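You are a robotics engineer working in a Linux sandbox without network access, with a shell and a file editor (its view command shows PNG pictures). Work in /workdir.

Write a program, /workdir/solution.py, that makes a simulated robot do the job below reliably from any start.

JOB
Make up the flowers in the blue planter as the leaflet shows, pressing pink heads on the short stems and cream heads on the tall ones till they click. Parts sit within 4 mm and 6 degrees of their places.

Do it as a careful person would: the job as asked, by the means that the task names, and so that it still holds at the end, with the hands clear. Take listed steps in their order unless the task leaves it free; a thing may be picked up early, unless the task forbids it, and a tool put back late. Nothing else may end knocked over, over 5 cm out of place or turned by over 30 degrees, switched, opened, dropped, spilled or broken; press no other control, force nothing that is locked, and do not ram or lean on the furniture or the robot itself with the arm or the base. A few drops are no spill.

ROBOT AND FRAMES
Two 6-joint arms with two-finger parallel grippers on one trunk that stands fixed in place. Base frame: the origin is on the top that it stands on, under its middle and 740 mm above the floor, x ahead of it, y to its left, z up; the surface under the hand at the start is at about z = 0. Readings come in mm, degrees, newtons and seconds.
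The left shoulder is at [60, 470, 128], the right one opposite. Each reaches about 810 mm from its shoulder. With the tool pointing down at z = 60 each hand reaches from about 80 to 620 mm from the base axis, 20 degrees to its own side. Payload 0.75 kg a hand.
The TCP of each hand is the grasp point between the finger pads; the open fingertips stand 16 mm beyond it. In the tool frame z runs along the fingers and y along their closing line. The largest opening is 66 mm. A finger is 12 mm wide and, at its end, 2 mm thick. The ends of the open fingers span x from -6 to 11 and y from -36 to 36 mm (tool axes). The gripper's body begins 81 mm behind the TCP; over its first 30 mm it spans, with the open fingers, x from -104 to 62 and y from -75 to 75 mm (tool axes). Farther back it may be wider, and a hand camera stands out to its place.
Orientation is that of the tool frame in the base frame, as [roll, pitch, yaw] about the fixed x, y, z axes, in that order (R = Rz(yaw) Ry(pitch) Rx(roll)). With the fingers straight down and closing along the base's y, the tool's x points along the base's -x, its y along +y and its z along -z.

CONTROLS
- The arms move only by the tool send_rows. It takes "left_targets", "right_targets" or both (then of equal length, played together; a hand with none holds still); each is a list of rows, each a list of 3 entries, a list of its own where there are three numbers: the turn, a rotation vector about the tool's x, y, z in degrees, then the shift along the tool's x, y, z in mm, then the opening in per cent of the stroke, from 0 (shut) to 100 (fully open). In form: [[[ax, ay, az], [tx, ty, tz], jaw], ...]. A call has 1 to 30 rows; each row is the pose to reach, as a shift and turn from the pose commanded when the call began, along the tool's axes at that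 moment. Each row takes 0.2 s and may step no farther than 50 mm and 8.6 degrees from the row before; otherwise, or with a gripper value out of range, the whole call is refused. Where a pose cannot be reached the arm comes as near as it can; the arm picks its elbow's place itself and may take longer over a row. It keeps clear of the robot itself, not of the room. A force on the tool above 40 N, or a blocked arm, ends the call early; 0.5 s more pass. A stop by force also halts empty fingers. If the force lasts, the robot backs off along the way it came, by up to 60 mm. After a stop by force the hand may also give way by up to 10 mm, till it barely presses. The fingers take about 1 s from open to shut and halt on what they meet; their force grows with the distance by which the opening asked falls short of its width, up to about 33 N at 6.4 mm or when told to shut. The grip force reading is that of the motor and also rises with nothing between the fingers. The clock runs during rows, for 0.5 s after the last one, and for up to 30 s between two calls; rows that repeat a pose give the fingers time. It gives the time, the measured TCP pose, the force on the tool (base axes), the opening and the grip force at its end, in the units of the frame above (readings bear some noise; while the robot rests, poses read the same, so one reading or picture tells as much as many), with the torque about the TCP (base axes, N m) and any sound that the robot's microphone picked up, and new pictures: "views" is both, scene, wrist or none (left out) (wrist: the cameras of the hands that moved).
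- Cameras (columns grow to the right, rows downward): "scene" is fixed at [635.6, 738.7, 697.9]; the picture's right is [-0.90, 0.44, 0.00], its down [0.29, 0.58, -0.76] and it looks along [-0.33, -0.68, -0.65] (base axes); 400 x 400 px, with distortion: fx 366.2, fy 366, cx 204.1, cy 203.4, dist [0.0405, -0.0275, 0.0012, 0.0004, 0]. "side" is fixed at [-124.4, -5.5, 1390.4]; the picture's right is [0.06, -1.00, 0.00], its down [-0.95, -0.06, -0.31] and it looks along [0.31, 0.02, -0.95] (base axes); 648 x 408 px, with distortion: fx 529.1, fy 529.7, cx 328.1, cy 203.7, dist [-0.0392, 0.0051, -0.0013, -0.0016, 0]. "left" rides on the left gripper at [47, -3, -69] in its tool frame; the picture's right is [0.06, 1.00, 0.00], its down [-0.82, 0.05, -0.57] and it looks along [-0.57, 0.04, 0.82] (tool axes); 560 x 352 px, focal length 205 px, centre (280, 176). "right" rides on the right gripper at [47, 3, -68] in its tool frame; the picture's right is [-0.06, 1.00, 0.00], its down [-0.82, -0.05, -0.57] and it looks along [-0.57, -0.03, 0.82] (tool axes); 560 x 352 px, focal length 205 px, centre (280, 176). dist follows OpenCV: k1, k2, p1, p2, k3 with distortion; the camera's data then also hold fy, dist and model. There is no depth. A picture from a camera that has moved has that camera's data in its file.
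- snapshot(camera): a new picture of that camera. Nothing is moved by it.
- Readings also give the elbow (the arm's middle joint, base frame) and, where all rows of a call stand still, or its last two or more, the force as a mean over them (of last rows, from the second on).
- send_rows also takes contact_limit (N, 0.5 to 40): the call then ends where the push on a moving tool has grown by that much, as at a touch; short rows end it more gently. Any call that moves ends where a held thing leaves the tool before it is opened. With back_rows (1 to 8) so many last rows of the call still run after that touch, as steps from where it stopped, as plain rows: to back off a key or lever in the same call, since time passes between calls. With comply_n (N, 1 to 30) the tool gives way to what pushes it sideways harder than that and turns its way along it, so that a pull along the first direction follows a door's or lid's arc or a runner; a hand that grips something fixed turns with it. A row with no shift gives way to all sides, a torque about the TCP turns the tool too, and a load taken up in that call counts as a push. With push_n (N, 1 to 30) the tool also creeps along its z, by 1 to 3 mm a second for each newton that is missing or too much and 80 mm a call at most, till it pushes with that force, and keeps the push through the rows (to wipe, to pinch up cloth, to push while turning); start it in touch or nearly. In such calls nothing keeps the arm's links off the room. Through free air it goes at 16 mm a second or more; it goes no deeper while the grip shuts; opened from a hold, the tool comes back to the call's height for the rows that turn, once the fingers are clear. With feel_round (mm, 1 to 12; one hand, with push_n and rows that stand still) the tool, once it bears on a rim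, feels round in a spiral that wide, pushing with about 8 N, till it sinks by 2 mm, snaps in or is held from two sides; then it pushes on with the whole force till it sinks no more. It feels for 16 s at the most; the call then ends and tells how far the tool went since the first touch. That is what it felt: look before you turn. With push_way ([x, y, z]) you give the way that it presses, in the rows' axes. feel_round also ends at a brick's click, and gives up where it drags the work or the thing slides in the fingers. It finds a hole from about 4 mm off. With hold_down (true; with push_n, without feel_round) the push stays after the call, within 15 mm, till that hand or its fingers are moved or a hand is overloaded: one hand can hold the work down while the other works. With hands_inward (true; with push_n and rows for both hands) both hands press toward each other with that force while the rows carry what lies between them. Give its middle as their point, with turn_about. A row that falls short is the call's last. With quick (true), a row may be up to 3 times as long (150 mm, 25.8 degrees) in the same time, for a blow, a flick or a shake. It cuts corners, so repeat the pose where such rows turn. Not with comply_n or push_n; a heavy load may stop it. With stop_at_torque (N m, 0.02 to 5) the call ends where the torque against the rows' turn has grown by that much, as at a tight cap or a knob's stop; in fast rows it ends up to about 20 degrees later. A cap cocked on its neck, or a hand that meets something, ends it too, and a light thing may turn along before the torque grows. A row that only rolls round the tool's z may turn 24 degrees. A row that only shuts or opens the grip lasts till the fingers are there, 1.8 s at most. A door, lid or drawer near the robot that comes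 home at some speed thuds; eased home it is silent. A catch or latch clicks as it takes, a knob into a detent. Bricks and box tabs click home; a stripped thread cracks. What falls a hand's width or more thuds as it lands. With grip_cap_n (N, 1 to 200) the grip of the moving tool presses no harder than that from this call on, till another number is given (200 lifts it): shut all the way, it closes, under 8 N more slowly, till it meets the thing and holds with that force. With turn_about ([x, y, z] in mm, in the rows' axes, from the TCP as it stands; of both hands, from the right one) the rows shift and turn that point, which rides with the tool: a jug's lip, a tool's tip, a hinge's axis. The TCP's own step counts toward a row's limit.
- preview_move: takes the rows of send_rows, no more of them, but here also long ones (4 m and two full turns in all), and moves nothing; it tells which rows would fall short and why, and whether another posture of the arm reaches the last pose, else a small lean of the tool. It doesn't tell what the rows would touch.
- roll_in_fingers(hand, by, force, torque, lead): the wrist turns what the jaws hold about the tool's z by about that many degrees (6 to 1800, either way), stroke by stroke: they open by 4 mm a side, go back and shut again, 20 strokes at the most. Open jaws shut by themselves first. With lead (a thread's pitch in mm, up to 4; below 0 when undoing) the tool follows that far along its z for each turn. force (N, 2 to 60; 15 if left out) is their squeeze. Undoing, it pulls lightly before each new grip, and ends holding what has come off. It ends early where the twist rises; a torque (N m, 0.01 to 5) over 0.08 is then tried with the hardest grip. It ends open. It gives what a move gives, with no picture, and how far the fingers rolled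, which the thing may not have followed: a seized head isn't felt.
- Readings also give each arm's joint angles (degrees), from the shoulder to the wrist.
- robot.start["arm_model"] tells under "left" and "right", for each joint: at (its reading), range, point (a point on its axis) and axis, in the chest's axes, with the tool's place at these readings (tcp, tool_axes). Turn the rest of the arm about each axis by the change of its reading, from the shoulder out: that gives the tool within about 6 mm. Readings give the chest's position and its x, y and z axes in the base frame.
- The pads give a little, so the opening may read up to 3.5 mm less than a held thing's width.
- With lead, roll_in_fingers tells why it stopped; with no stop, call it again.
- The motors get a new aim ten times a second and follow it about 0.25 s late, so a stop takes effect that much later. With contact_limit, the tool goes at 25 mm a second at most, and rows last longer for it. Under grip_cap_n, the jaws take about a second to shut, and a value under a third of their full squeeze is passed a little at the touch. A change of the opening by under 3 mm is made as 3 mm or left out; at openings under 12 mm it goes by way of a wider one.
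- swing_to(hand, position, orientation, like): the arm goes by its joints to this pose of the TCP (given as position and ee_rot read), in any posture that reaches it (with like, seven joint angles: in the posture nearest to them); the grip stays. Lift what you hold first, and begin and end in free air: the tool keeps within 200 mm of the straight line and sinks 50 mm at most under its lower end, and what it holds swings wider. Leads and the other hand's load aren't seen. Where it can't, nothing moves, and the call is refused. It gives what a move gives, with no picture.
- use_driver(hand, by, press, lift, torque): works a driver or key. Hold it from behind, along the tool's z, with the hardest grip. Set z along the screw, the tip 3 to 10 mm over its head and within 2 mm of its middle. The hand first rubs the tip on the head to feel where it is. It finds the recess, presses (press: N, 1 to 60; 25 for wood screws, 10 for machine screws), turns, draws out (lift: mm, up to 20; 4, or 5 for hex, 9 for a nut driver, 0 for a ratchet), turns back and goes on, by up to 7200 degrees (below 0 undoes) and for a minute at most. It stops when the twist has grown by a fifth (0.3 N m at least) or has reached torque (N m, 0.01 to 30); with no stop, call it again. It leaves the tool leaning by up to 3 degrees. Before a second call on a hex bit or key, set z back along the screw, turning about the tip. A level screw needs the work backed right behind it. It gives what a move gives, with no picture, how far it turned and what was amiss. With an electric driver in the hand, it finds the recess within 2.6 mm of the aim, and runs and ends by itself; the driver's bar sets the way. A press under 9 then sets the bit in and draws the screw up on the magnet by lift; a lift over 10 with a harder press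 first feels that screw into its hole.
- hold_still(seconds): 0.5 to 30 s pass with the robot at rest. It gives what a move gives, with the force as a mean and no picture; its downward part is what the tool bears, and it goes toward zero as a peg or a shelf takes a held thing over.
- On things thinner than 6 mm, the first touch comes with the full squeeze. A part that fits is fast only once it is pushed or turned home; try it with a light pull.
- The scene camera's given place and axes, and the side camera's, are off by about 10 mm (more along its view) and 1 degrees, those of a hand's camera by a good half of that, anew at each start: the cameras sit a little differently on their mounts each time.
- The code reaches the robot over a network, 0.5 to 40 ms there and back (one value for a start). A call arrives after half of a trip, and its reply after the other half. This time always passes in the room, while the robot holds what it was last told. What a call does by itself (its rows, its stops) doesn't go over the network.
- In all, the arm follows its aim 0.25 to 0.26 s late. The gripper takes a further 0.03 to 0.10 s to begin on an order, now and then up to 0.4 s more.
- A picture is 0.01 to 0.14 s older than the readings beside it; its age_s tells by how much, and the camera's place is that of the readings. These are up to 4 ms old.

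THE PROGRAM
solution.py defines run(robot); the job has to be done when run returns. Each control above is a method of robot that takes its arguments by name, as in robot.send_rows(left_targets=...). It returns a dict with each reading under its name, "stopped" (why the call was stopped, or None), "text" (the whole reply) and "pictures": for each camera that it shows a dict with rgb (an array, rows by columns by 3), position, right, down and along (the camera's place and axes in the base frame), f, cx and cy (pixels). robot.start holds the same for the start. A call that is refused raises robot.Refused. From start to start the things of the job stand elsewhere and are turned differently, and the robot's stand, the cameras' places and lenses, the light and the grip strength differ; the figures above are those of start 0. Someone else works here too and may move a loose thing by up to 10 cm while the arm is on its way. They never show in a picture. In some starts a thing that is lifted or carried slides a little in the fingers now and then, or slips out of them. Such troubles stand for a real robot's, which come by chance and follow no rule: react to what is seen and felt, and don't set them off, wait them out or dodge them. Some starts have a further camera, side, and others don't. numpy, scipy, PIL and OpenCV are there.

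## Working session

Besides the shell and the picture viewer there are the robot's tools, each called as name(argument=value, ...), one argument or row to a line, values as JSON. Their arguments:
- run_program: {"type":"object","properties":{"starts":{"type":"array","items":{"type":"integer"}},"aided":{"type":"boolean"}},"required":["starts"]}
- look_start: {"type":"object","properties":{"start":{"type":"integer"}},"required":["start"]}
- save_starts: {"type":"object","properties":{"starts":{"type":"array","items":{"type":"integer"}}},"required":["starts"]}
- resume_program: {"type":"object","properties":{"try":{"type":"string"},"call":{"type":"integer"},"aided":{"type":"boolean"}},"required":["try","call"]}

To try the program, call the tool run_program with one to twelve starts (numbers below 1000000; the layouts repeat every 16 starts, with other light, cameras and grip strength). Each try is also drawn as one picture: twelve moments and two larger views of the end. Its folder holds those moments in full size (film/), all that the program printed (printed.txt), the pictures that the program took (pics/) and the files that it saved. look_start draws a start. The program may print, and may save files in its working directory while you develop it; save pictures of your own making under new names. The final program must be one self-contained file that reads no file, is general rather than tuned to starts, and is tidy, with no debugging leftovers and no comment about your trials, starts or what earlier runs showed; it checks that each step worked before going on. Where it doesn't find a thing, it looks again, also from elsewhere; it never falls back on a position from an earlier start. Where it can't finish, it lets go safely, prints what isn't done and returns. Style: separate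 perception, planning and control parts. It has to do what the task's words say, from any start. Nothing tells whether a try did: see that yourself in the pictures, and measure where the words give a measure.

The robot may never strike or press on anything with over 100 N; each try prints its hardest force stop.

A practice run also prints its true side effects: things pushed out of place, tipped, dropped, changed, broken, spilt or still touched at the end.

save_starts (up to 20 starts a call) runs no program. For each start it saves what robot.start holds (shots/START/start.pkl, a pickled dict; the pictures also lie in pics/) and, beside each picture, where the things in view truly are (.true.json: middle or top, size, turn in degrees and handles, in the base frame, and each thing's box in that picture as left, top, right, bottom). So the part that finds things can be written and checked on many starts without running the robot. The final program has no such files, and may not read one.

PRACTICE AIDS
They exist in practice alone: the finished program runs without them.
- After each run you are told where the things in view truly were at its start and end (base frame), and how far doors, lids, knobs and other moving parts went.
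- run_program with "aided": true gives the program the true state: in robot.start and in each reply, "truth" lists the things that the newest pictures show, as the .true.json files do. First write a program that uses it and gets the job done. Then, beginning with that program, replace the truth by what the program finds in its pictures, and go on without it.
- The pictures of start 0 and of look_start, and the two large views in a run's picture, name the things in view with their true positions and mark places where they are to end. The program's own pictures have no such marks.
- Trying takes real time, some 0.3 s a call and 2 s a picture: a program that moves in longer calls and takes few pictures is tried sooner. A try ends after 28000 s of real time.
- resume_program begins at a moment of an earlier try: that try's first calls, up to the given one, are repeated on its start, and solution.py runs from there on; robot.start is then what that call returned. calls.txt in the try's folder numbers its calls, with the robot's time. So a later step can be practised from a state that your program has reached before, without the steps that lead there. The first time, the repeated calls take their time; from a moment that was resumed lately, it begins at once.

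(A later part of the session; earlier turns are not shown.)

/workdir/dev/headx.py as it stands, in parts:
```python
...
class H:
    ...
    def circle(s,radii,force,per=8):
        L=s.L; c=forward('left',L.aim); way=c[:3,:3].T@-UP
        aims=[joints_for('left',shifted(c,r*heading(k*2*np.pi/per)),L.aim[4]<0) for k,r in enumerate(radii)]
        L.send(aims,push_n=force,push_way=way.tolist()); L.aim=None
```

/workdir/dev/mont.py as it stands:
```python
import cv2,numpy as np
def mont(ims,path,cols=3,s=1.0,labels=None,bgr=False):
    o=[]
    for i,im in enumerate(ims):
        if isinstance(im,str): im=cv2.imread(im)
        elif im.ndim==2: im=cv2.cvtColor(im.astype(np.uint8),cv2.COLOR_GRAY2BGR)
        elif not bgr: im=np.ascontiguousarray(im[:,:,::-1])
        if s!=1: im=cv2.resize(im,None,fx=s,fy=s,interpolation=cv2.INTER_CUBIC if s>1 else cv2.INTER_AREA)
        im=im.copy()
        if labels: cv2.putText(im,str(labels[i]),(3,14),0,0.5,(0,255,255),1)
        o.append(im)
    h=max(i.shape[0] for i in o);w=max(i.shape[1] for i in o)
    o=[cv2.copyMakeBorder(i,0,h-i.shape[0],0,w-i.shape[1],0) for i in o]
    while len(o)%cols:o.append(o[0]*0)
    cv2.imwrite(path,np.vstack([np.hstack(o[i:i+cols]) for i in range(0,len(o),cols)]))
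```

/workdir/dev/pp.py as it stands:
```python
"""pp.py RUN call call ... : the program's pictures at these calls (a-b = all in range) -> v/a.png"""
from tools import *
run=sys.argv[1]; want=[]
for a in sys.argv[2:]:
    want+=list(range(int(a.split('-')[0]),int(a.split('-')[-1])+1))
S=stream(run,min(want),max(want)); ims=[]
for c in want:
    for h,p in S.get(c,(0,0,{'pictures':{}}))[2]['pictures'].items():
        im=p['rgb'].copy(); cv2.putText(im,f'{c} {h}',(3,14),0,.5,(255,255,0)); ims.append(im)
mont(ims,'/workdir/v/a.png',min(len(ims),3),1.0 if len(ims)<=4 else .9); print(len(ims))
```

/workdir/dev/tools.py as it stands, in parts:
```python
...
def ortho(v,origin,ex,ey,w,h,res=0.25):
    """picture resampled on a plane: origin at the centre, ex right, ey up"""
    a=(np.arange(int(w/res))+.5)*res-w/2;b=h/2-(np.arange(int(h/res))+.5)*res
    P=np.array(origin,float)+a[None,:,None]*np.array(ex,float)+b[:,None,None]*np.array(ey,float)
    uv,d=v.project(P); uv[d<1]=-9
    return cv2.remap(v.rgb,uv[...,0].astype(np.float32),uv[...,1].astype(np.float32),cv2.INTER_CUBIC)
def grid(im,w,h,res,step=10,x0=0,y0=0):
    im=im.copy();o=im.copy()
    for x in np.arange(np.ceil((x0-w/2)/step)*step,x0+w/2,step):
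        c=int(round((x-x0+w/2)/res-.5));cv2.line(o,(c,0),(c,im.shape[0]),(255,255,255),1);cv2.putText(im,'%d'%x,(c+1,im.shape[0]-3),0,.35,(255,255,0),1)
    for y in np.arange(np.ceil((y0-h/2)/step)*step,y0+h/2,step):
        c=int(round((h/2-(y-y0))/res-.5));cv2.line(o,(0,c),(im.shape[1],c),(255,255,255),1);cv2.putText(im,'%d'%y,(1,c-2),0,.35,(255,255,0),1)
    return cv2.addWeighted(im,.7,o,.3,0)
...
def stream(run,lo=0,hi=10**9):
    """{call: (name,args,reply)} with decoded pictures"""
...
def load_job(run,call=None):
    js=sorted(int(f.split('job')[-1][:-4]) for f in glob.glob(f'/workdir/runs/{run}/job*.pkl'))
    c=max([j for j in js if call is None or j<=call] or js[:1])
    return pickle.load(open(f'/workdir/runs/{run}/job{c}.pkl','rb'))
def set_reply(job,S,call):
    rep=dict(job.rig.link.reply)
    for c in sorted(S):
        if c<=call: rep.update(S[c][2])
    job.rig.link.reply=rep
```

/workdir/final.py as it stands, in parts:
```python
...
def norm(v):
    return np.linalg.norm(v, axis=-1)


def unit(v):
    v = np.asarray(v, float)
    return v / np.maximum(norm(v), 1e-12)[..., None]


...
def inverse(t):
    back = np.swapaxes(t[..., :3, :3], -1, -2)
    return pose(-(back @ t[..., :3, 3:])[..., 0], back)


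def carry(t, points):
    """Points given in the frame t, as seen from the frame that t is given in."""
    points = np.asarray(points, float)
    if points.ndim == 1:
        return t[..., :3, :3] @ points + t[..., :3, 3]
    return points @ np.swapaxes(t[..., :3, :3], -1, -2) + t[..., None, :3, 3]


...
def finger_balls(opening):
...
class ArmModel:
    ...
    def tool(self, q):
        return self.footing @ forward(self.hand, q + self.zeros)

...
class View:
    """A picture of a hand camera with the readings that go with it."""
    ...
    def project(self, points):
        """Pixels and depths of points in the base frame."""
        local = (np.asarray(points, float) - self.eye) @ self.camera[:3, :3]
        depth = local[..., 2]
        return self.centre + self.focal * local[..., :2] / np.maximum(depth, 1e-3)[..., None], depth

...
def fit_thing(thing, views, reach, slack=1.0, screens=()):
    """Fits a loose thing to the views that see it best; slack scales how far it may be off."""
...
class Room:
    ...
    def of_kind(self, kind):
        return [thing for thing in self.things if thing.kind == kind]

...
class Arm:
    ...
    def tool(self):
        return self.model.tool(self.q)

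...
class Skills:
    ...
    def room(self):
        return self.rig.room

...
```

View /workdir/v/a.png

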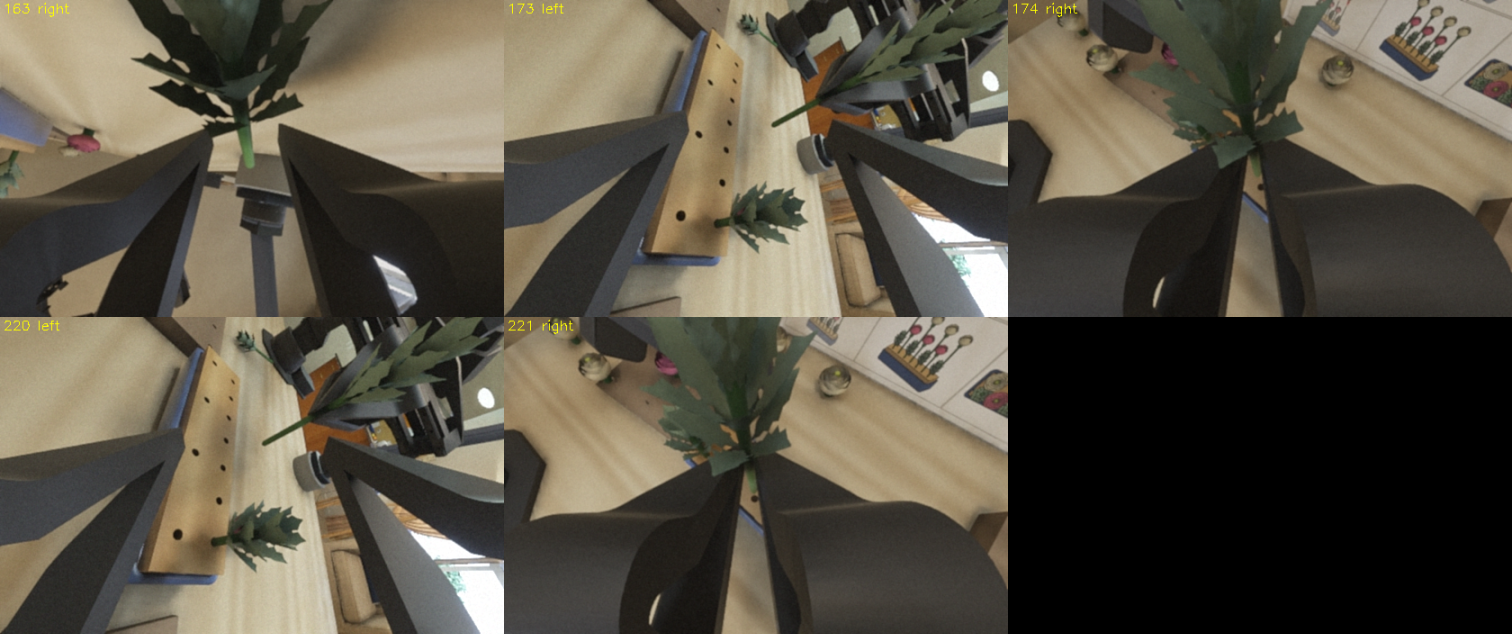

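```bash
cd /workdir && for s in 0 3 6 9; do awk '/PICK/{k=$3 $4} /closed/{c=$0} /held [0-9]/{h=$0; f=1} /goal/{if(f){sub(/.*tilt/,"tilt"); print substr(k,1,6), c, "|", h, "|", $0; f=0}}' runs/028_start$s/out.txt | grep -v "^block" | cut -c1-170; done | sort -k1,1 -s | awk '{$2="";$3=""};1' | cut -c1-150
```

```text
creamh   41.1 33.3 [-3.2 0. 29.5] [ 0.26 -0. -0.97] | 717 held 0.5 [-0.6 -0.4 1.1] [ 0.5 -0.29 -0.61] | tilt [-0.08 -0.26]
creamh   41.2 33.1 [-3.8 0. 29.1] [ 0.26 -0. -0.97] | 764 held 0.41 [-0.3 -0.2 1.5] [ 1.1 -0. -0.2] | tilt [-0.67 0.3 ]
creamh   41.2 32.9 [-3.6 -0. 29.7] [ 0.26 0. -0.97] | 809 held 0.54 [-1.1 -0.4 0.5] [ 0.08 -0.57 0.19] | tilt [ 0.84 -0.62]
creamh   41.2 32.9 [-3.6 -0. 29.7] [ 0.26 0. -0.97] | 832 held 0.43 [-0.02 0.12 -0.14] [-0.5 -1.7 0. ] | tilt [ 0.4 -1.3]
creamh   41.1 33.2 [16.7 -0. 26.3] [-0.5 0. -0.86] | 890 held 0.56 [ 0.24 -0.44 -0.41] [-0.39 0.37 0.18] | tilt [-0.94 -0.32]
creamh   40.8 33 [16. -0. 26.6] [-0.5 0. -0.87] | 854 held 0.44 [ 1.3 0.1 -1.2] [ 0.55 0.34 -0.19] | tilt [1.2 0.5]
creamh   40.8 33.1 [-3.7 -0. 31. ] [ 0.25 0. -0.97] | 911 held 0.45 [-0.61 -0.33 0.15] [ 3.2 -0.5 -0.3] | tilt [-3.2 1. ]
creamh   41.4 33 [-18.2 0. 18. ] [ 0.84 -0. -0.54] | 961 held 0.47 [ 0.8 -0.5 1.4] [1.9 2.8 2. ] | tilt [-2.6 3.6]
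creamh   41.1 33.7 [21.9 -0. 22.5] [-0.71 0. -0.71] | 1050 held 0.5 [-2.9 0.7 3.3] [ 3.4 -4.3 -0.3] | tilt [ 3.1 11.8]
creamh   41.1 33.7 [21.9 -0. 22.5] [-0.71 0. -0.71] | 1055 held 0.5 [ 0.4 0. -1.4] [ 1.6 -3.5 0.3] | tilt [-1.9 -3.1]
creamh   41.1 32.9 [-3.5 -0. 29.9] [ 0.26 0. -0.97] | 842 held 0.53 [-1.4 0.2 1. ] [-1.9 -1.8 -0.3] | tilt [2.5 2.8]
creamh   41.1 33.1 [10.1 -0. 29.1] [-0.26 0. -0.96] | 890 held 0.43 [-1.6 0. 0.7] [-0.63 0.35 -0.27] | tilt [ 1.8 -0.5]
creamh   41.1 33.1 [10.1 -0. 29.1] [-0.26 0. -0.96] | 911 held 0.33 [-2.1 0.1 1. ] [-1.7 -1.8 0.5] | tilt [-13. 9.9]
creamh   41.1 33.1 [10.1 -0. 29.1] [-0.26 0. -0.96] | 916 held 0.58 [ 3.6 0.1 -3. ] [ 4.4 -1.7 -0.1] | tilt [10.1 10.9]
creamh   41.1 33.1 [10.1 -0. 29.1] [-0.26 0. -0.96] | 921 held 0.34 [-0.26 0.17 0.54] [-2.8 2.8 0.9] | tilt [ 0.1 -4.1]
creamh   41.4 33.2 [-0.7 0. 29.6] [ 0.25 -0. -0.97] | 963 held 0.5 [-1.1 0.1 1.3] [-2.6 -0.1 -0.1] | tilt [-0. 4.1]
creamh   41.4 33.2 [-0.7 0. 29.6] [ 0.25 -0. -0.97] | 993 held 0.53 [-0.2 0.4 1.1] [ 3.9 1.9 -0.5] | tilt [-1.3 5. ]
creamh   41.1 33.1 [14.6 -0. 27.1] [-0.5 0. -0.87] | 1042 held 0.41 [ 1.1 0.2 -0.8] [-0.77 0.41 -0.06] | tilt [-0.68 -0.39]
pinkhe   40.8 33.2 [-3.3 -0. 28.1] [ 0.26 0. -0.97] | 419 held 0.8 [-0.86 -0.5 0.58] [ 0.14 -0.02 -0.23] | tilt [0.73 0.06]
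pinkhe   41 32.9 [-3.3 -0. 28.2] [ 0.26 0. -0.97] | 465 held 0.7 [-0.51 -0.1 0.85] [ 0.6 -2.3 -0.1] | tilt [-0.6 -2.3]
pinkhe   41.3 32.7 [-3.9 0. 29. ] [ 0.26 -0. -0.97] | 515 held 0.75 [-1.3 -0.1 1.3] [-0.3 -2.5 -0.1] | tilt [-1. -2.6]
pinkhe   40.8 32.3 [-4.6 0. 29.6] [ 0.26 -0. -0.96] | 563 held 0.8 [-0.5 -0.1 1.1] [ 0.9 -1.1 0.5] | tilt [3.8 0.9]
pinkhe   40.8 32.3 [-5.6 0. 30.4] [ 0.27 -0. -0.96] | 616 held 0.8 [-1.3 -0.1 0.5] [0.78 0.36 0.35] | tilt [-0.9 1.7]
pinkhe   41.1 33.4 [ 9.6 0. 29.6] [-0.26 -0. -0.97] | 665 held 0.85 [-0.6 0.19 0.41] [-1. 0.6 0.4] | tilt [-1.3 -0.5]
pinkhe   40.8 33.2 [-2.5 0. 28.6] [ 0.26 -0. -0.97] | 511 held 0.73 [-0.2 0. 1.4] [-1.4 -0.9 0. ] | tilt [2.5 1.9]
pinkhe   40.6 32.7 [ 9.3 -0. 29.4] [-0.26 0. -0.97] | 562 held 0.77 [0.48 0.07 0.18] [-1.1 0.1 0.9] | tilt [-0.8 -1.4]
pinkhe   41.4 33.3 [ 9.8 -0. 28.5] [-0.26 0. -0.97] | 607 held 0.79 [-1. 0. -0.8] [-1.1 0.4 0.5] | tilt [-0.25 -0.8 ]
shorts   5.5 32.6 [64.5 -0. 96.4] [-0.56 0. -0.83] | 277 held 0.78 [ 1.6 -0.2 -0.6] [-1. 0.6 0.2] | tilt [0.92 0.25]
shorts   5.6 33.1 [-57. -0. 93.6] [ 0.57 0. -0.82] | 321 held 0.99 [-1.4 0.2 -0.4] [-0.51 -0.94 -0.08] | tilt [-0.76 0.9 ]
shorts   5.6 33.1 [-57. -0. 93.6] [ 0.57 0. -0.82] | 336 held 0.91 [ 2.5 -0.2 -0.5] [1.4 3.5 0.4] | tilt [ 0.1 -4.2]
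shorts   5.6 32.3 [-58.7 -0. 94.3] [ 0.58 0. -0.82] | 381 held 0.86 [ 0.5 -0.1 -1.7] [ 0.42 -0.38 -0.43] | tilt [0.18 0.22]
shorts   5.7 33 [63.7 0. 94.6] [-0.57 -0. -0.83] | 430 held 0.92 [ 3. -0.1 -2.1] [-1.8 0.7 -0.7] | tilt [ 0.07 -0.66]
shorts   5.4 33.6 [64. 0. 95.7] [-0.57 -0. -0.82] | 472 held 0.97 [ 0.9 -0.1 -1.6] [-0. 3. 0.7] | tilt [1.3 1.9]
shorts   5.7 32.4 [63.2 -0. 94.6] [-0.56 0. -0.83] | 517 held 0.91 [ 1.4 0. -1.3] [0.3 1.9 1.6] | tilt [1.2 0.4]
shorts   3.8 33.4 [89.2 -0. 75.2] [-0.77 0. -0.64] | 373 held 0.91 [ 0.9 0.3 -2.3] [ 0.6 1.5 -0.1] | tilt [-0.86 -0.06]
shorts   5.3 33.7 [-81.6 -0. 74.6] [ 0.76 0. -0.65] | 414 held 0.93 [ 0.3 -0. -1.4] [-0.3 -1.7 -0.5] | tilt [-0.79 1. ]
shorts   4.2 33.1 [65. 0. 94.] [-0.55 -0. -0.84] | 456 held 0.93 [ 3.7 0.2 -2.7] [-0.44 -0.1 0.73] | tilt [-0.6 -1.1]
shorts   4.2 33.1 [65. 0. 94.] [-0.55 -0. -0.84] | 472 held 0.81 [-2.8 -3.4 0.8] [-2.9 -2.8 1.1] | tilt [ 0.6 -4.5]
sprig[   3.9 32.9 [-39.1 -0. 35.8] [ 0.8 0. -0.59] | 138 held 0.89 [ 0.84 -0.93 0.52] [ 1.3 -3.3 1. ] | tilt [-1.3 3. ]
sprig[   3.4 33.1 [52.9 -0. 21.7] [-0.94 0. -0.34] | 182 held 0.6 [-1. 0.1 -1.9] [0.04 0.85 0.06] | tilt [-1.1 -0.3]
sprig[   3.6 33.2 [-45.6 0. 21.5] [ 0.94 -0. -0.35] | 222 held 0.53 [-1.6 -0.5 -1.2] [ 1.3 -1.8 1.1] | tilt [2.2 0.9]
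sprig[   3.6 33.2 [-45.6 0. 21.5] [ 0.94 -0. -0.35] | 236 held 0.87 [ 3.3 -0.8 3.6] [-0.08 -0.12 0.09] | tilt [ 0.31 -0.47]
sprig[   3.9 32.1 [-37.7 0. 35.3] [ 0.8 -0. -0.6] | 201 held 0.94 [-1.1 0.4 -1.9] [-1.7 -0.2 -1.1] | tilt [-0.9 1.3]
sprig[   3.9 33.2 [-38.3 -0. 32.8] [ 0.81 0. -0.59] | 238 held 0.83 [-0.4 -0.5 2.3] [ 0.3 -1.8 0.2] | tilt [-2.1 1.6]
sprig[   3.7 33.1 [-38.9 -0. 35.2] [ 0.81 0. -0.59] | 296 held 0.87 [-0.45 -0.37 0.38] [ 0.98 -0.56 0.59] | tilt [-0.3 1.5]
sprig[   3.3 32.9 [52.3 -0. 20.5] [-0.94 0. -0.33] | 157 held 0.48 [-3.1 0.4 -0.1] [-2. 5. -0.1] | tilt [-0.3 -1.4]
sprig[   3.6 33.3 [53.3 0. 7.5] [-1. -0. -0.1] | 194 held 0.64 [ 0.3 -0.8 2.2] [0.6 2.8 0.4] | tilt [-3.3 -0.9]
sprig[   3.8 33.4 [-38.6 -0. 36.2] [ 0.81 0. -0.59] | 137 held 0.93 [ 2.8 -1. -0.2] [ 2.6 -0.3 1.6] | tilt [-0.8 -2.6]
sprig[   3.8 33.1 [-39.1 0. 35.9] [ 0.81 -0. -0.58] | 174 held 0.73 [-1.5 -0.1 -2. ] [ 0.6 0.4 -1.2] | tilt [27. 26.4]
sprig[   3.8 32.9 [-36.8 -0. 37. ] [ 0.8 0. -0.6] | 221 held 0.63 [-1.6 0.4 -2.5] [-0.2 1.2 -0.7] | tilt [27. 25.6]
sprig[   3.5 33.7 [-37.5 -0. 37.2] [ 0.8 0. -0.6] | 267 held 0.62 [-1.5 -0.2 -1.5] [-1.3 -1.4 -0.5] | tilt [0.2 1.1]
sprig[   3.5 32.9 [51.6 0. 20.9] [-0.94 -0. -0.34] | 334 held 0.67 [-1.7 -0.9 0.5] [ -2.4 -12.6 0.4] | tilt [3.1 1.1]
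tallst   5.5 33.1 [121.7 -0. 106.8] [-0.76 0. -0.65] | 564 held 0.94 [-0.1 -0.1 -1.4] [-1.4 0.1 0.7] | tilt [ 0.86 -0.26]
tallst   5.5 33.2 [-84.2 0. 133.3] [ 0.57 -0. -0.82] | 605 held 0.88 [-0. -0.2 -1. ] [ 0.14 -0.28 0.09] | tilt [-0.12 -0.06]
tallst   5.5 33.3 [ 92.4 0. 132.7] [-0.58 -0. -0.82] | 642 held 0.9 [-1.2 0.1 -0.5] [ 0.18 0.25 -0. ] | tilt [-0.56 0.38]
tallst   5.4 33 [ 90.3 0. 131.9] [-0.57 -0. -0.82] | 680 held 0.94 [ 1.5 -0.2 -1.1] [ 0.02 -0.79 0. ] | tilt [-0.34 -0.18]
tallst   5.4 33.2 [ 87.6 0. 135. ] [-0.56 -0. -0.83] | 711 held 0.97 [ 1.4 -0. -1. ] [-0.1 0.95 0.09] | tilt [ 0.05 -0.26]
tallst   5.4 33.2 [ 89. -0. 134.3] [-0.55 0. -0.84] | 751 held 0.99 [-0.67 -0.13 -0.04] [-0.2 1.4 0. ] | tilt [-0.12 0.68]
tallst   5.7 33.3 [ 93.7 -0. 133.6] [-0.57 0. -0.82] | 783 held 0.96 [ 0.27 -0.2 -0.47] [-0.4 2. 0.1] | tilt [1. 1.]
tallst   5.1 33 [124. -0. 105.8] [-0.76 0. -0.65] | 816 held 0.96 [ 3. -0.1 -2.6] [0.4 1.2 0.2] | tilt [ 0.42 -0.12]
tallst   3.4 32.8 [123.7 0. 105.8] [-0.76 -0. -0.65] | 651 held 0.99 [ 2.3 -0. -2.5] [-0.2 2. -0. ] | tilt [-0.02 -0.34]
tallst   2.9 32.6 [144.8 0. 72.7] [-0.9 -0. -0.44] | 692 held 0.83 [ 3. 0.1 -2.5] [0.1 0.05 0.31] | tilt [-0.07 -0.23]
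tallst   3.2 33.1 [123.8 0. 106. ] [-0.75 -0. -0.66] | 724 held 0.99 [ 2.9 0.1 -4. ] [-0.3 1.7 0.6] | tilt [1. 1.2]
tallst   3.2 33.1 [123.8 0. 106. ] [-0.75 -0. -0.66] | 739 held 0.82 [-3. -2.3 2.4] [ 1.1 -2. 0.9] | tilt [-3.4 -2.4]
tallst   5.1 33.1 [-118.3 -0. 105.5] [ 0.76 0. -0.65] | 784 held 0.82 [-0.91 -0.07 -0.85] [ 0.1 -1.9 0.1] | tilt [2. 1.2]
tallst   5.1 33.1 [-118.3 -0. 105.5] [ 0.76 0. -0.65] | 801 held 0.94 [0.59 0.17 0.14] [-0.5 -3.1 -0.2] | tilt [2.3 0.7]
```

```bash
cd /workdir && show(){ awk -v a=$2 -v b=$3 '$1>=a && $1<=b' runs/028_start$1/out.txt | grep -v "  off\| move" | cut -c1-150; echo; }; show 0 222 240; grep -n "feeling" runs/028_start6/out.txt; show 0 325 333; show 9 461 468; show 9 729 736
```

```text
222 held 0.53 [-1.6 -0.5 -1.2] [ 1.3 -1.8  1.1]
222 gauge 0.56 45 0.94 140
222    goal [197.6  -0.8  57. ] change [ 0.2  0.7 -1.2] sd [1.9 1.9 1.5] tilt [2.2 0.9]
225 viewpoint left 9.4 [-145.   84.  109.]
226 gauge 0.88 43 0.89 85
226    goal [192.7  -6.   53.5] change [-4.9 -5.1 -3.5] sd [0.68 0.51 0.89] tilt [-1.3 -1.5]
227       creep [  0.7   1.6 -10.9] [-0.1  4.1 -3.5]
228       creep [  1.    1.6 -10.9] [ 0.2  1.  -2. ]
229       creep [  1.7   0.6 -11.7] [-0.4  0.6 -0.1]
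230       creep [  1.6  -0.7 -13. ] [ 0.4 -1.   0.6]
230 feeling at -8.05
231    ! send_rows {'the right tool went since the first touch': [-1.0, 2.4, -0.8]}
231 missed
234 viewpoint left 4.4 [132.  37.  90.]
236 held 0.87 [ 3.3 -0.8  3.6] [-0.08 -0.12  0.09]
236 gauge 0.95 63 0.79 128
236    goal [198.7  -1.6  56.3] change [ 1.3 -0.1 -1.9] sd [2.5 0.6 1.7] tilt [ 0.31 -0.47]
240 viewpoint left 7.9 [-157.   91.   82.]

69:133 feeling at 2.3
802:760 feeling at -3.17
838:790 feeling at -10.71
325 gauge 0.98 127 0.63 100
325    goal [201.1  31.9  54.2] change [ 3.4 -1.8 -2.4] sd [0.68 0.45 0.69] tilt [-0.8 -1. ]
326       creep [  1.7   2.3 -13.2] [-2.5 -5.2 -1.5]
327       creep [  1.    1.5 -10.6] [-1.4 -4.6 -1.2]
328       creep [ 0.5  0.3 -9.6] [-0.4 -3.5  0.1]
329       creep [ 0.2 -0.9 -8.2] [-1.9 -2.5  0.6]
330       creep [-0.  -2.8 -8.4] [0.7 0.5 1.7]
331       creep [-0.1 -2.2 -5.5] [0.4 1.8 4.5]
331 feeling at -0.5
332    ! send_rows {'the right tool went since the first touch': [-3.7, -2.7, -1.4]}
332 missed

461       creep [  2.4   1.6 -13.9] [-4.6 -6.3 -2.2]
462       creep [  1.    2.  -11.4] [-3.9 -6.5 -2. ]
463       creep [ 0.5  1.8 -8.5] [-3.6 -5.6 -1.5]
464       creep [ 0.3  0.9 -5.9] [-3.6 -6.9 -1.8]
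465       creep [-0.9 -1.6 -6.3] [-1.2 -2.3  0.4]
466       creep [-2.1 -3.3 -5.5] [1.5 1.9 4.3]
466 feeling at -0.54
467    ! send_rows {'the right tool went since the first touch': [-2.3, -3.9, -1.1]}
467 missed

729       creep [  1.4   2.3 -14.3] [-3.7 -6.7 -3.1]
730       creep [  1.7   2.7 -10.6] [-4.9 -7.3 -2.8]
731       creep [ 1.1  1.1 -8.7] [-3.7 -6.5 -0.7]
732       creep [ 0.4  0.3 -7.4] [-2.9 -4.3 -0.7]
733       creep [-0.4 -1.1 -5.5] [-3.5 -3.1  0.1]
734       creep [-2.1 -3.7 -6.6] [1.2 2.2 1.9]
734 feeling at -1.59
735    ! send_rows {'the right tool went since the first touch': [-2.8, -1.7, -0.7]}
735 missed
```

```bash
cd /workdir/dev && python - <<'EOF'
import glob,cv2,sys
from mont import mont
ims=[]
for run,lo,hi in (('028_start0',222,226),('028_start0',321,325),('028_start9',456,460),('028_start9',724,728)):
    for f in sorted(glob.glob(f'/workdir/runs/{run}/s_*gauge.jpg')):
        if lo<=int(f.split('/')[-1].split('_')[1])<=hi:
            im=cv2.imread(f); ims+=[im[:,k:k+330] for k in range(0,im.shape[1],330)]
mont(ims,'/workdir/v/a.png',4,1.1,bgr=True)
EOF
cd ..; awk '$1>=456 && $1<=460' runs/028_start9/out.txt | grep "goal\|gauge\|view"; awk '$1>=724 && $1<=728' runs/028_start9/out.txt | grep "goal\|gauge\|view"; awk '$1>=319 && $1<=325' runs/028_start0/out.txt | grep "goal\|gauge\|view"
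```

```text
456 gauge 1 68 0.79 41
456    goal [317.4  44.7  56. ] change [-0.7  1.  -2.4] sd [1.8 2.  1.4] tilt [-0.6 -1.1]
459 viewpoint left 6.4 [119.  71.  91.]
460 gauge 0.98 115 0.98 62
460    goal [316.8  45.3  56.3] change [-0.54  0.66  0.34] sd [0.67 0.48 0.74] tilt [-1.1  0. ]
724 gauge 0.97 16 0.94 90
724    goal [350.1  79.   57.3] change [-0.7  1.  -1.1] sd [1.4 2.4 1.5] tilt [1.  1.2]
727 viewpoint left 8.3 [134.  37.  90.]
728 gauge 0.92 121 0.94 111
728    goal [348.8  76.2  56.1] change [-1.3 -2.8 -1.2] sd [1.1 0.5 1. ] tilt [-2.2 -1. ]
319 viewpoint left 4.3 [-120.   69.   91.]
321 gauge 0.98 46 0.91 79
321    goal [197.7  33.7  56.5] change [-0.9  0.2 -1.6] sd [2.3 1.4 1.5] tilt [-0.76  0.9 ]
324 viewpoint left 6.7 [145.  84. 110.]
325 gauge 0.98 127 0.63 100
325    goal [201.1  31.9  54.2] change [ 3.4 -1.8 -2.4] sd [0.68 0.45 0.69] tilt [-0.8 -1. ]
```

View /workdir/v/a.png

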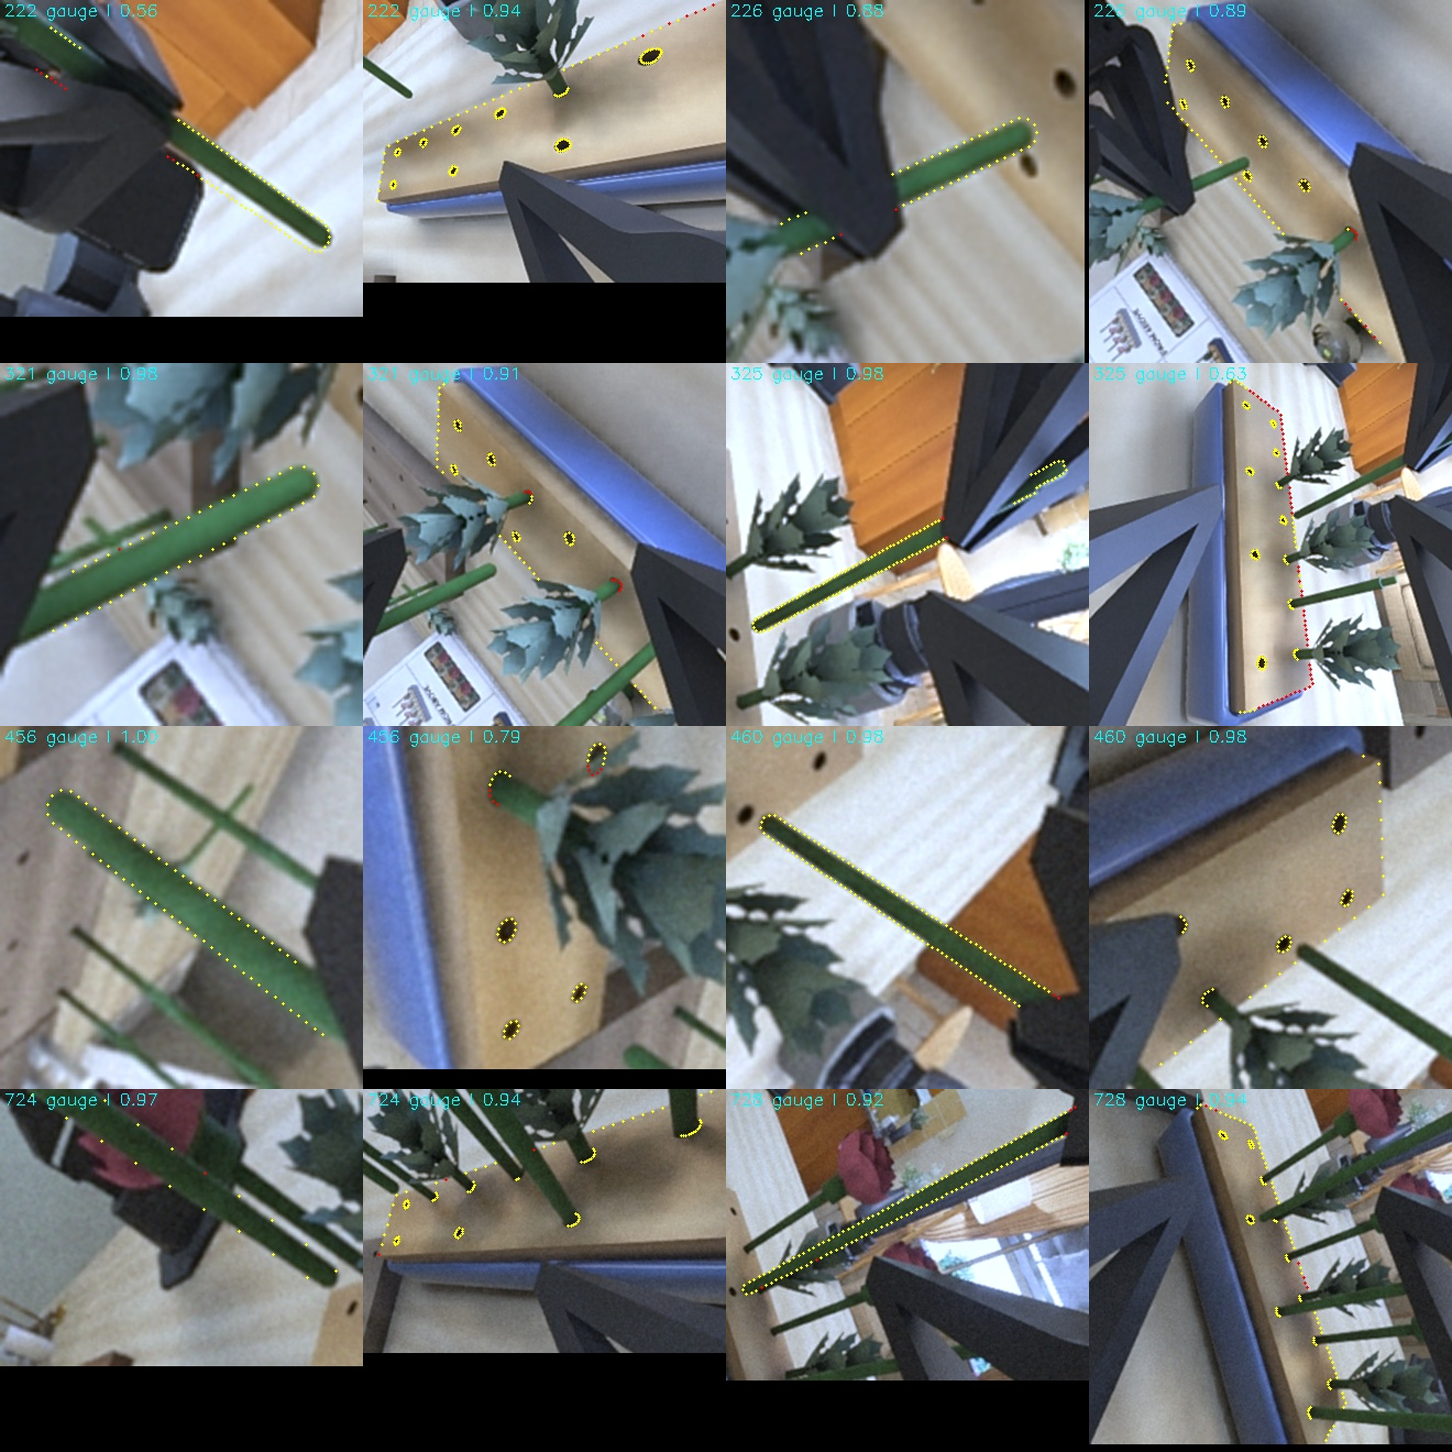

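```bash
cd /workdir/dev && python - <<'EOF'
from tools import *
ims=[]
for run,c0,calls in (('028_start6',213,(217,220,236)),('028_start9',153,(158,161,163))):
    S=stream(run,c0,max(calls)); job=load_job(run,c0); M=job.rig.link.models; V=[]
    for c in calls:
        set_reply(job,S,c); V.append(View(M,'right',job.rig.link.reply))
    sp=min(job.rig.room.of_kind('sprig'),key=lambda t:norm(t.middle-V[-1].tool[:3,3]))
    f=fit_thing(sp,V[:2],6); sp.frame=f.frame; print(sp.at(0),sp.axis,f.agreement)
    for v in V[:2]:
        ey=unit(np.cross(v.eye-sp.at(40),sp.axis))
        ims.append(grid(ortho(v,sp.at(45),sp.axis,ey,110,30,0.1),110,30,0.1,5,45,0))
mont(ims,'/workdir/v/a.png',1,1.0)
EOF
cd ..; awk '$1>=78 && $1<=119' runs/028_start3/out.txt | grep -v "  off\| move\|viewp" | cut -c1-150;  awk '$1>=328 && $1<=341' runs/028_start3/out.txt | cut -c1-170 | head -30
```

```text
[ 217.2  -262.78    2.87] [ 0.85 -0.49  0.19] 0.99504346
[ 103.62 -102.32   31.3 ] [ 0.62 -0.77 -0.13] 0.99295235
78 table at 2.48
78 STEP block None t=123 cpu=36
78 PICK sprig [274.  -4.  35.] left 1.5 7.1  relay
80 confirm sprig 1 118 [ 2.7 -0.5  0.1] [-0.13 -0.98  0.  ]
83 confirm sprig 1 240 [ 2.8 -0.1  0.1] [ 0.17 -0.58  0.  ]
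85 confirm sprig 1 121 [ 1.4  0.  -0.2] [-0.11 -0.9   0.  ]
85       creep [-0.1 -2.2 -4.6] [ 1.4 -1.2  2.7]
86       creep [ 0.1 -1.7  0.3] [-0.1  1.2  1.1]
87 closed 11 33.5 [-18.7   0.    1.9] [ 0.99 -0.    0.16]
87 SETBACK the sprig is not in the fingers
106 found [[planter [226.   6.  23.] [-0.  0.  1.]] [block [460.  39.  26.] [-0.01 -0.01  1.  ]] [sprig [278. -10.  34.] [ 0.59  0.75 -0.29]] [cream h
106 PICK sprig [278. -10.  34.] right 1.5 7.4  relay
108 confirm sprig 1 92 [ 0.55 -0.89 -0.29] [-1.2  0.1  0. ]
111 confirm sprig 1 204 [0.67 0.3  0.22] [-0.01 -0.   -0.  ]
113 confirm sprig 1 123 [2.  1.1 0.4] [ 0.51 -0.36 -0.  ]
113       creep [-4.8  3.  -3.9] [ 5.4  5.4 -2.5]
114       creep [-3.4  1.6 -3.9] [ 5.1  2.7 -1.1]
115       creep [-2.1  0.  -3.2] [ 2.   3.1 -1.5]
116       creep [ 0.2 -0.7 -2.7] [4.7 4.6 0.3]
117       creep [ 0.7 -0.2 -1.3] [4.2 4.3 0.3]
118 closed 3.7 32.6 [22.3  0.   7.7] [-1.  -0.  -0.1]
119 HOLD sprig right 6  relay
328 HOLD sprig right 5.2 handover 
328 move right [[16 27 66 8 84 -29] [38 -1 83 78 50 -43] [64 13 104 139 40 -58]]
330    off [-0.2  -0.37 -0.14 -0.45 -0.43  0.15]
331 move left [[-23 -5 119 -86 84 -148]]
332    off [-0.01 -0.47  0.12  0.6  -0.36 -0.05]
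334 handover 0.58 0.68 [ 0.88 -0.89 -0.17] [ 0.3 -4.4  1. ] [-0.12 -0.59 -0.31]
336 handover 0.45 0.46 [ 0.8 -0.1 -1.2] [ 0.1 -3.9  0.1] [-0.08 -0.77  0.54]
337       creep [-3.6 -8.5  0.4] [-4.1  2.9 -1.3]
338       creep [-2.1 -5.5 -0.9] [-3.6  2.6 -1. ]
339       creep [-1.3 -2.8  0.1] [-3.5  2.7  0.2]
340       creep [-0.08 -0.51  0.43] [-3.2  3.3 -0.2]
341 closed 16.1 33 [-39.   -0.   34.6] [ 0.81  0.   -0.58]
341 SETBACK the sprig is not in the fingers
341 SETBACK the left arm has no free way
341 HOLD sprig right 5.8 handover 
341 SETBACK the left arm has no free way
341 HOLD sprig right 5.8 handover 
341 SETBACK the left arm has no free way
341 HOLD sprig right 5.8 handover 
341 SETBACK the left arm has no free way
341 HOLD sprig right 5.8 handover 
341 SETBACK the left arm has no free way
341 HOLD sprig right 5.8 handover 
341 SETBACK the left arm has no free way
341 STEP short stem 1 t=622 cpu=88
341 HOLD sprig right 5.6  relay
341 SETBACK the left arm has no free way
341 HOLD sprig right 5.6  relay
341 SETBACK the left arm has no free way
341 HOLD sprig right 5.6  relay
```

View /workdir/v/a.png

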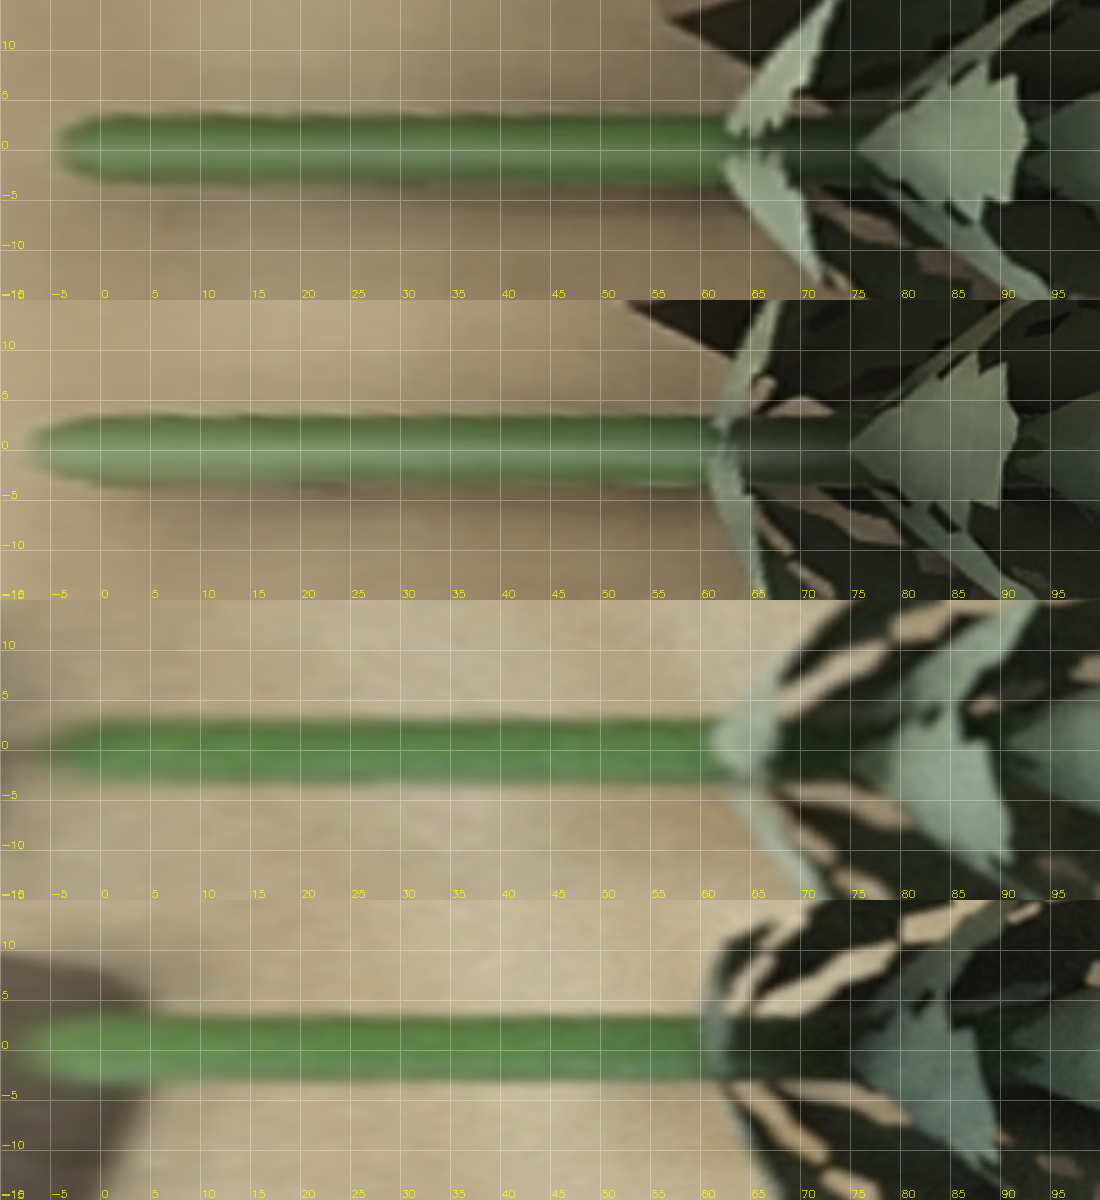

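```bash
cd /workdir/dev && python pp.py 028_start3 80 85 113 333 334 336 && python - <<'EOF'
from tools import *
S=stream('028_start3',84,90)
for c,(n,k,d) in S.items(): print(c,n,d.get('clock'),d.get('left_width'),d.get('left_finger_force'),d.get('left_force'),len(k.get('left_targets',[])))
S=stream('028_start3',339,342)
for c,(n,k,d) in S.items(): print(c,n,d.get('clock'),d.get('left_width'),d.get('left_finger_force'),d.get('left_force'),d.get('right_width'),d.get('right_force'))
EOF
```

```text
6
84 send_rows 162.5 32.0 0.0 [1.4, -1.2, 2.7] 4
85 snapshot None None None None 0
86 send_rows 163.4 32.0 0.0 [-0.1, 1.2, 1.1] 1
87 send_rows 164.9 11.0 33.5 [-3.1, 3.7, 5.0] 3
88 send_rows 166.3 25.1 0.0 [-2.5, 5.1, 1.3] 3
89 send_rows 173.6 25.1 0.0 [3.5, 0.1, 3.3] 26
90 send_rows 177.1 25.1 0.0 [2.7, 1.4, 1.1] 0
339 send_rows 619.5 32.0 0.1 [-3.5, 2.7, 0.2] 3.9 [0.2, -0.5, 0.8]
340 send_rows 620.3 32.0 0.1 [-3.2, 3.3, -0.2] 3.9 [-0.6, -0.5, 0.6]
341 send_rows 621.6 16.1 33.0 [-3.2, 4.5, -0.7] 3.7 [-0.9, -2.3, 1.1]
```

View /workdir/v/a.png

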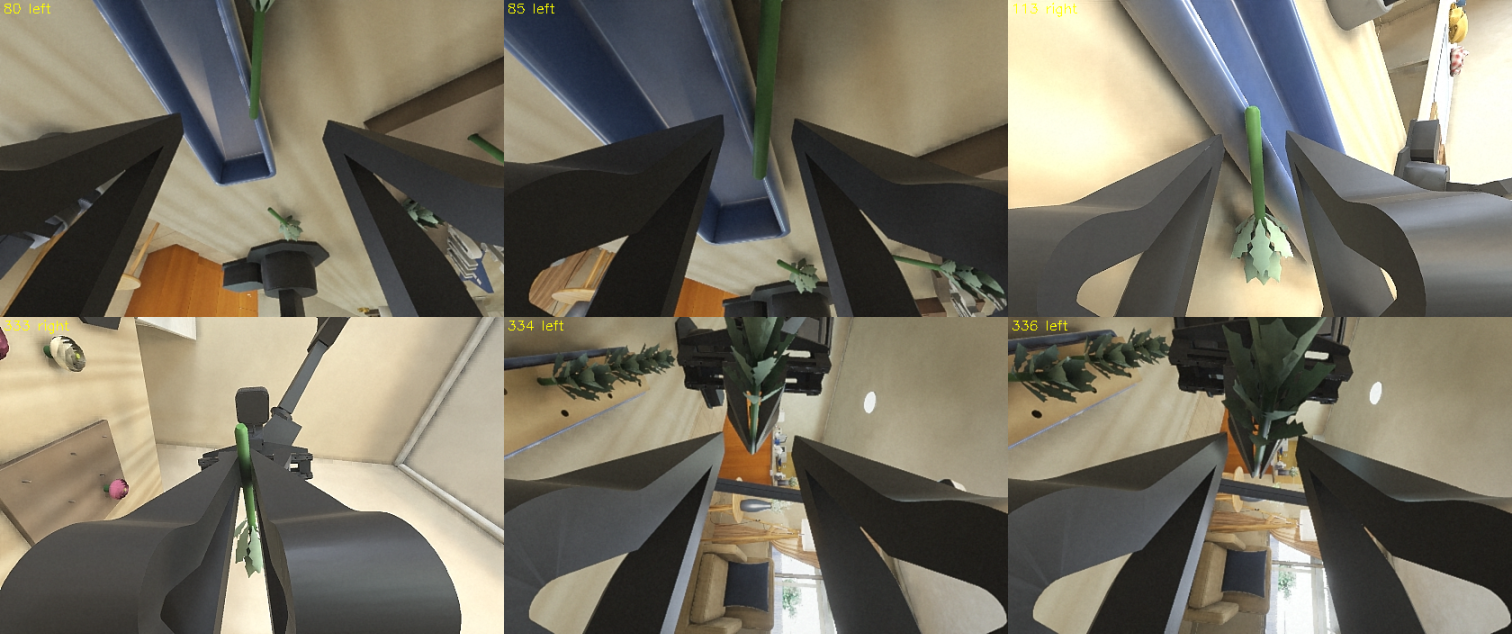

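```bash
cd /workdir/dev && awk '$1>=315 && $1<=328' ../runs/028_start3/out.txt | grep "closed\|confirm\|PICK"; python - <<'EOF'
from tools import *
run='028_start3'; S=stream(run,315,341); job=load_job(run,315); M=job.rig.link.models
set_reply(job,S,340); A=job.rig.arms; L,R=A['left'].tool,A['right'].tool
print(inverse(R)@L)
b=finger_balls(4)
g=cdist(carry(L,b[:,:3]),carry(R,b[:,:3]))-b[:,3]-b[:,3:]; print(g.min())
set_reply(job,S,336); v=View(M,'left',job.rig.link.reply); im=cv2.resize(v.rgb[20:220,180:380],None,fx=4,fy=4,interpolation=cv2.INTER_CUBIC)
im=np.clip(im*1.8,0,255).astype(np.uint8)
px,d=v.project(carry(A['right'].tool,b[:,:3]))
for p,dd,r in zip(px,d,b[:,3]): cv2.circle(im,((p-[180,20]+.5)*4).astype(int),int(r*v.focal/dd*4),(255,255,0),1)
cv2.imwrite('/workdir/v/a.png',im[...,::-1])
EOF
```

```text
315 PICK sprig [ 567. -271.   27.] right 1.9 7.1 handover 
318 confirm sprig 1 83 [ 1.6 -0.5 -0. ] [-0.1 -1.4  0. ]
321 confirm sprig 1 174 [1.4 0.  0.2] [0.06 0.71 0.  ]
323 confirm sprig 1 98 [2.5 0.1 0.5] [-0.21 -0.23  0.  ]
327 closed 3.9 33.4 [22.8  0.   1.1] [-0.99 -0.    0.17]
[[ -0.83  -0.02   0.56 -26.8 ]
 [ -0.02   1.     0.01  -0.77]
 [ -0.56  -0.    -0.83   8.76]
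 [  0.     0.     0.     1.  ]]
7.867119774302811
```

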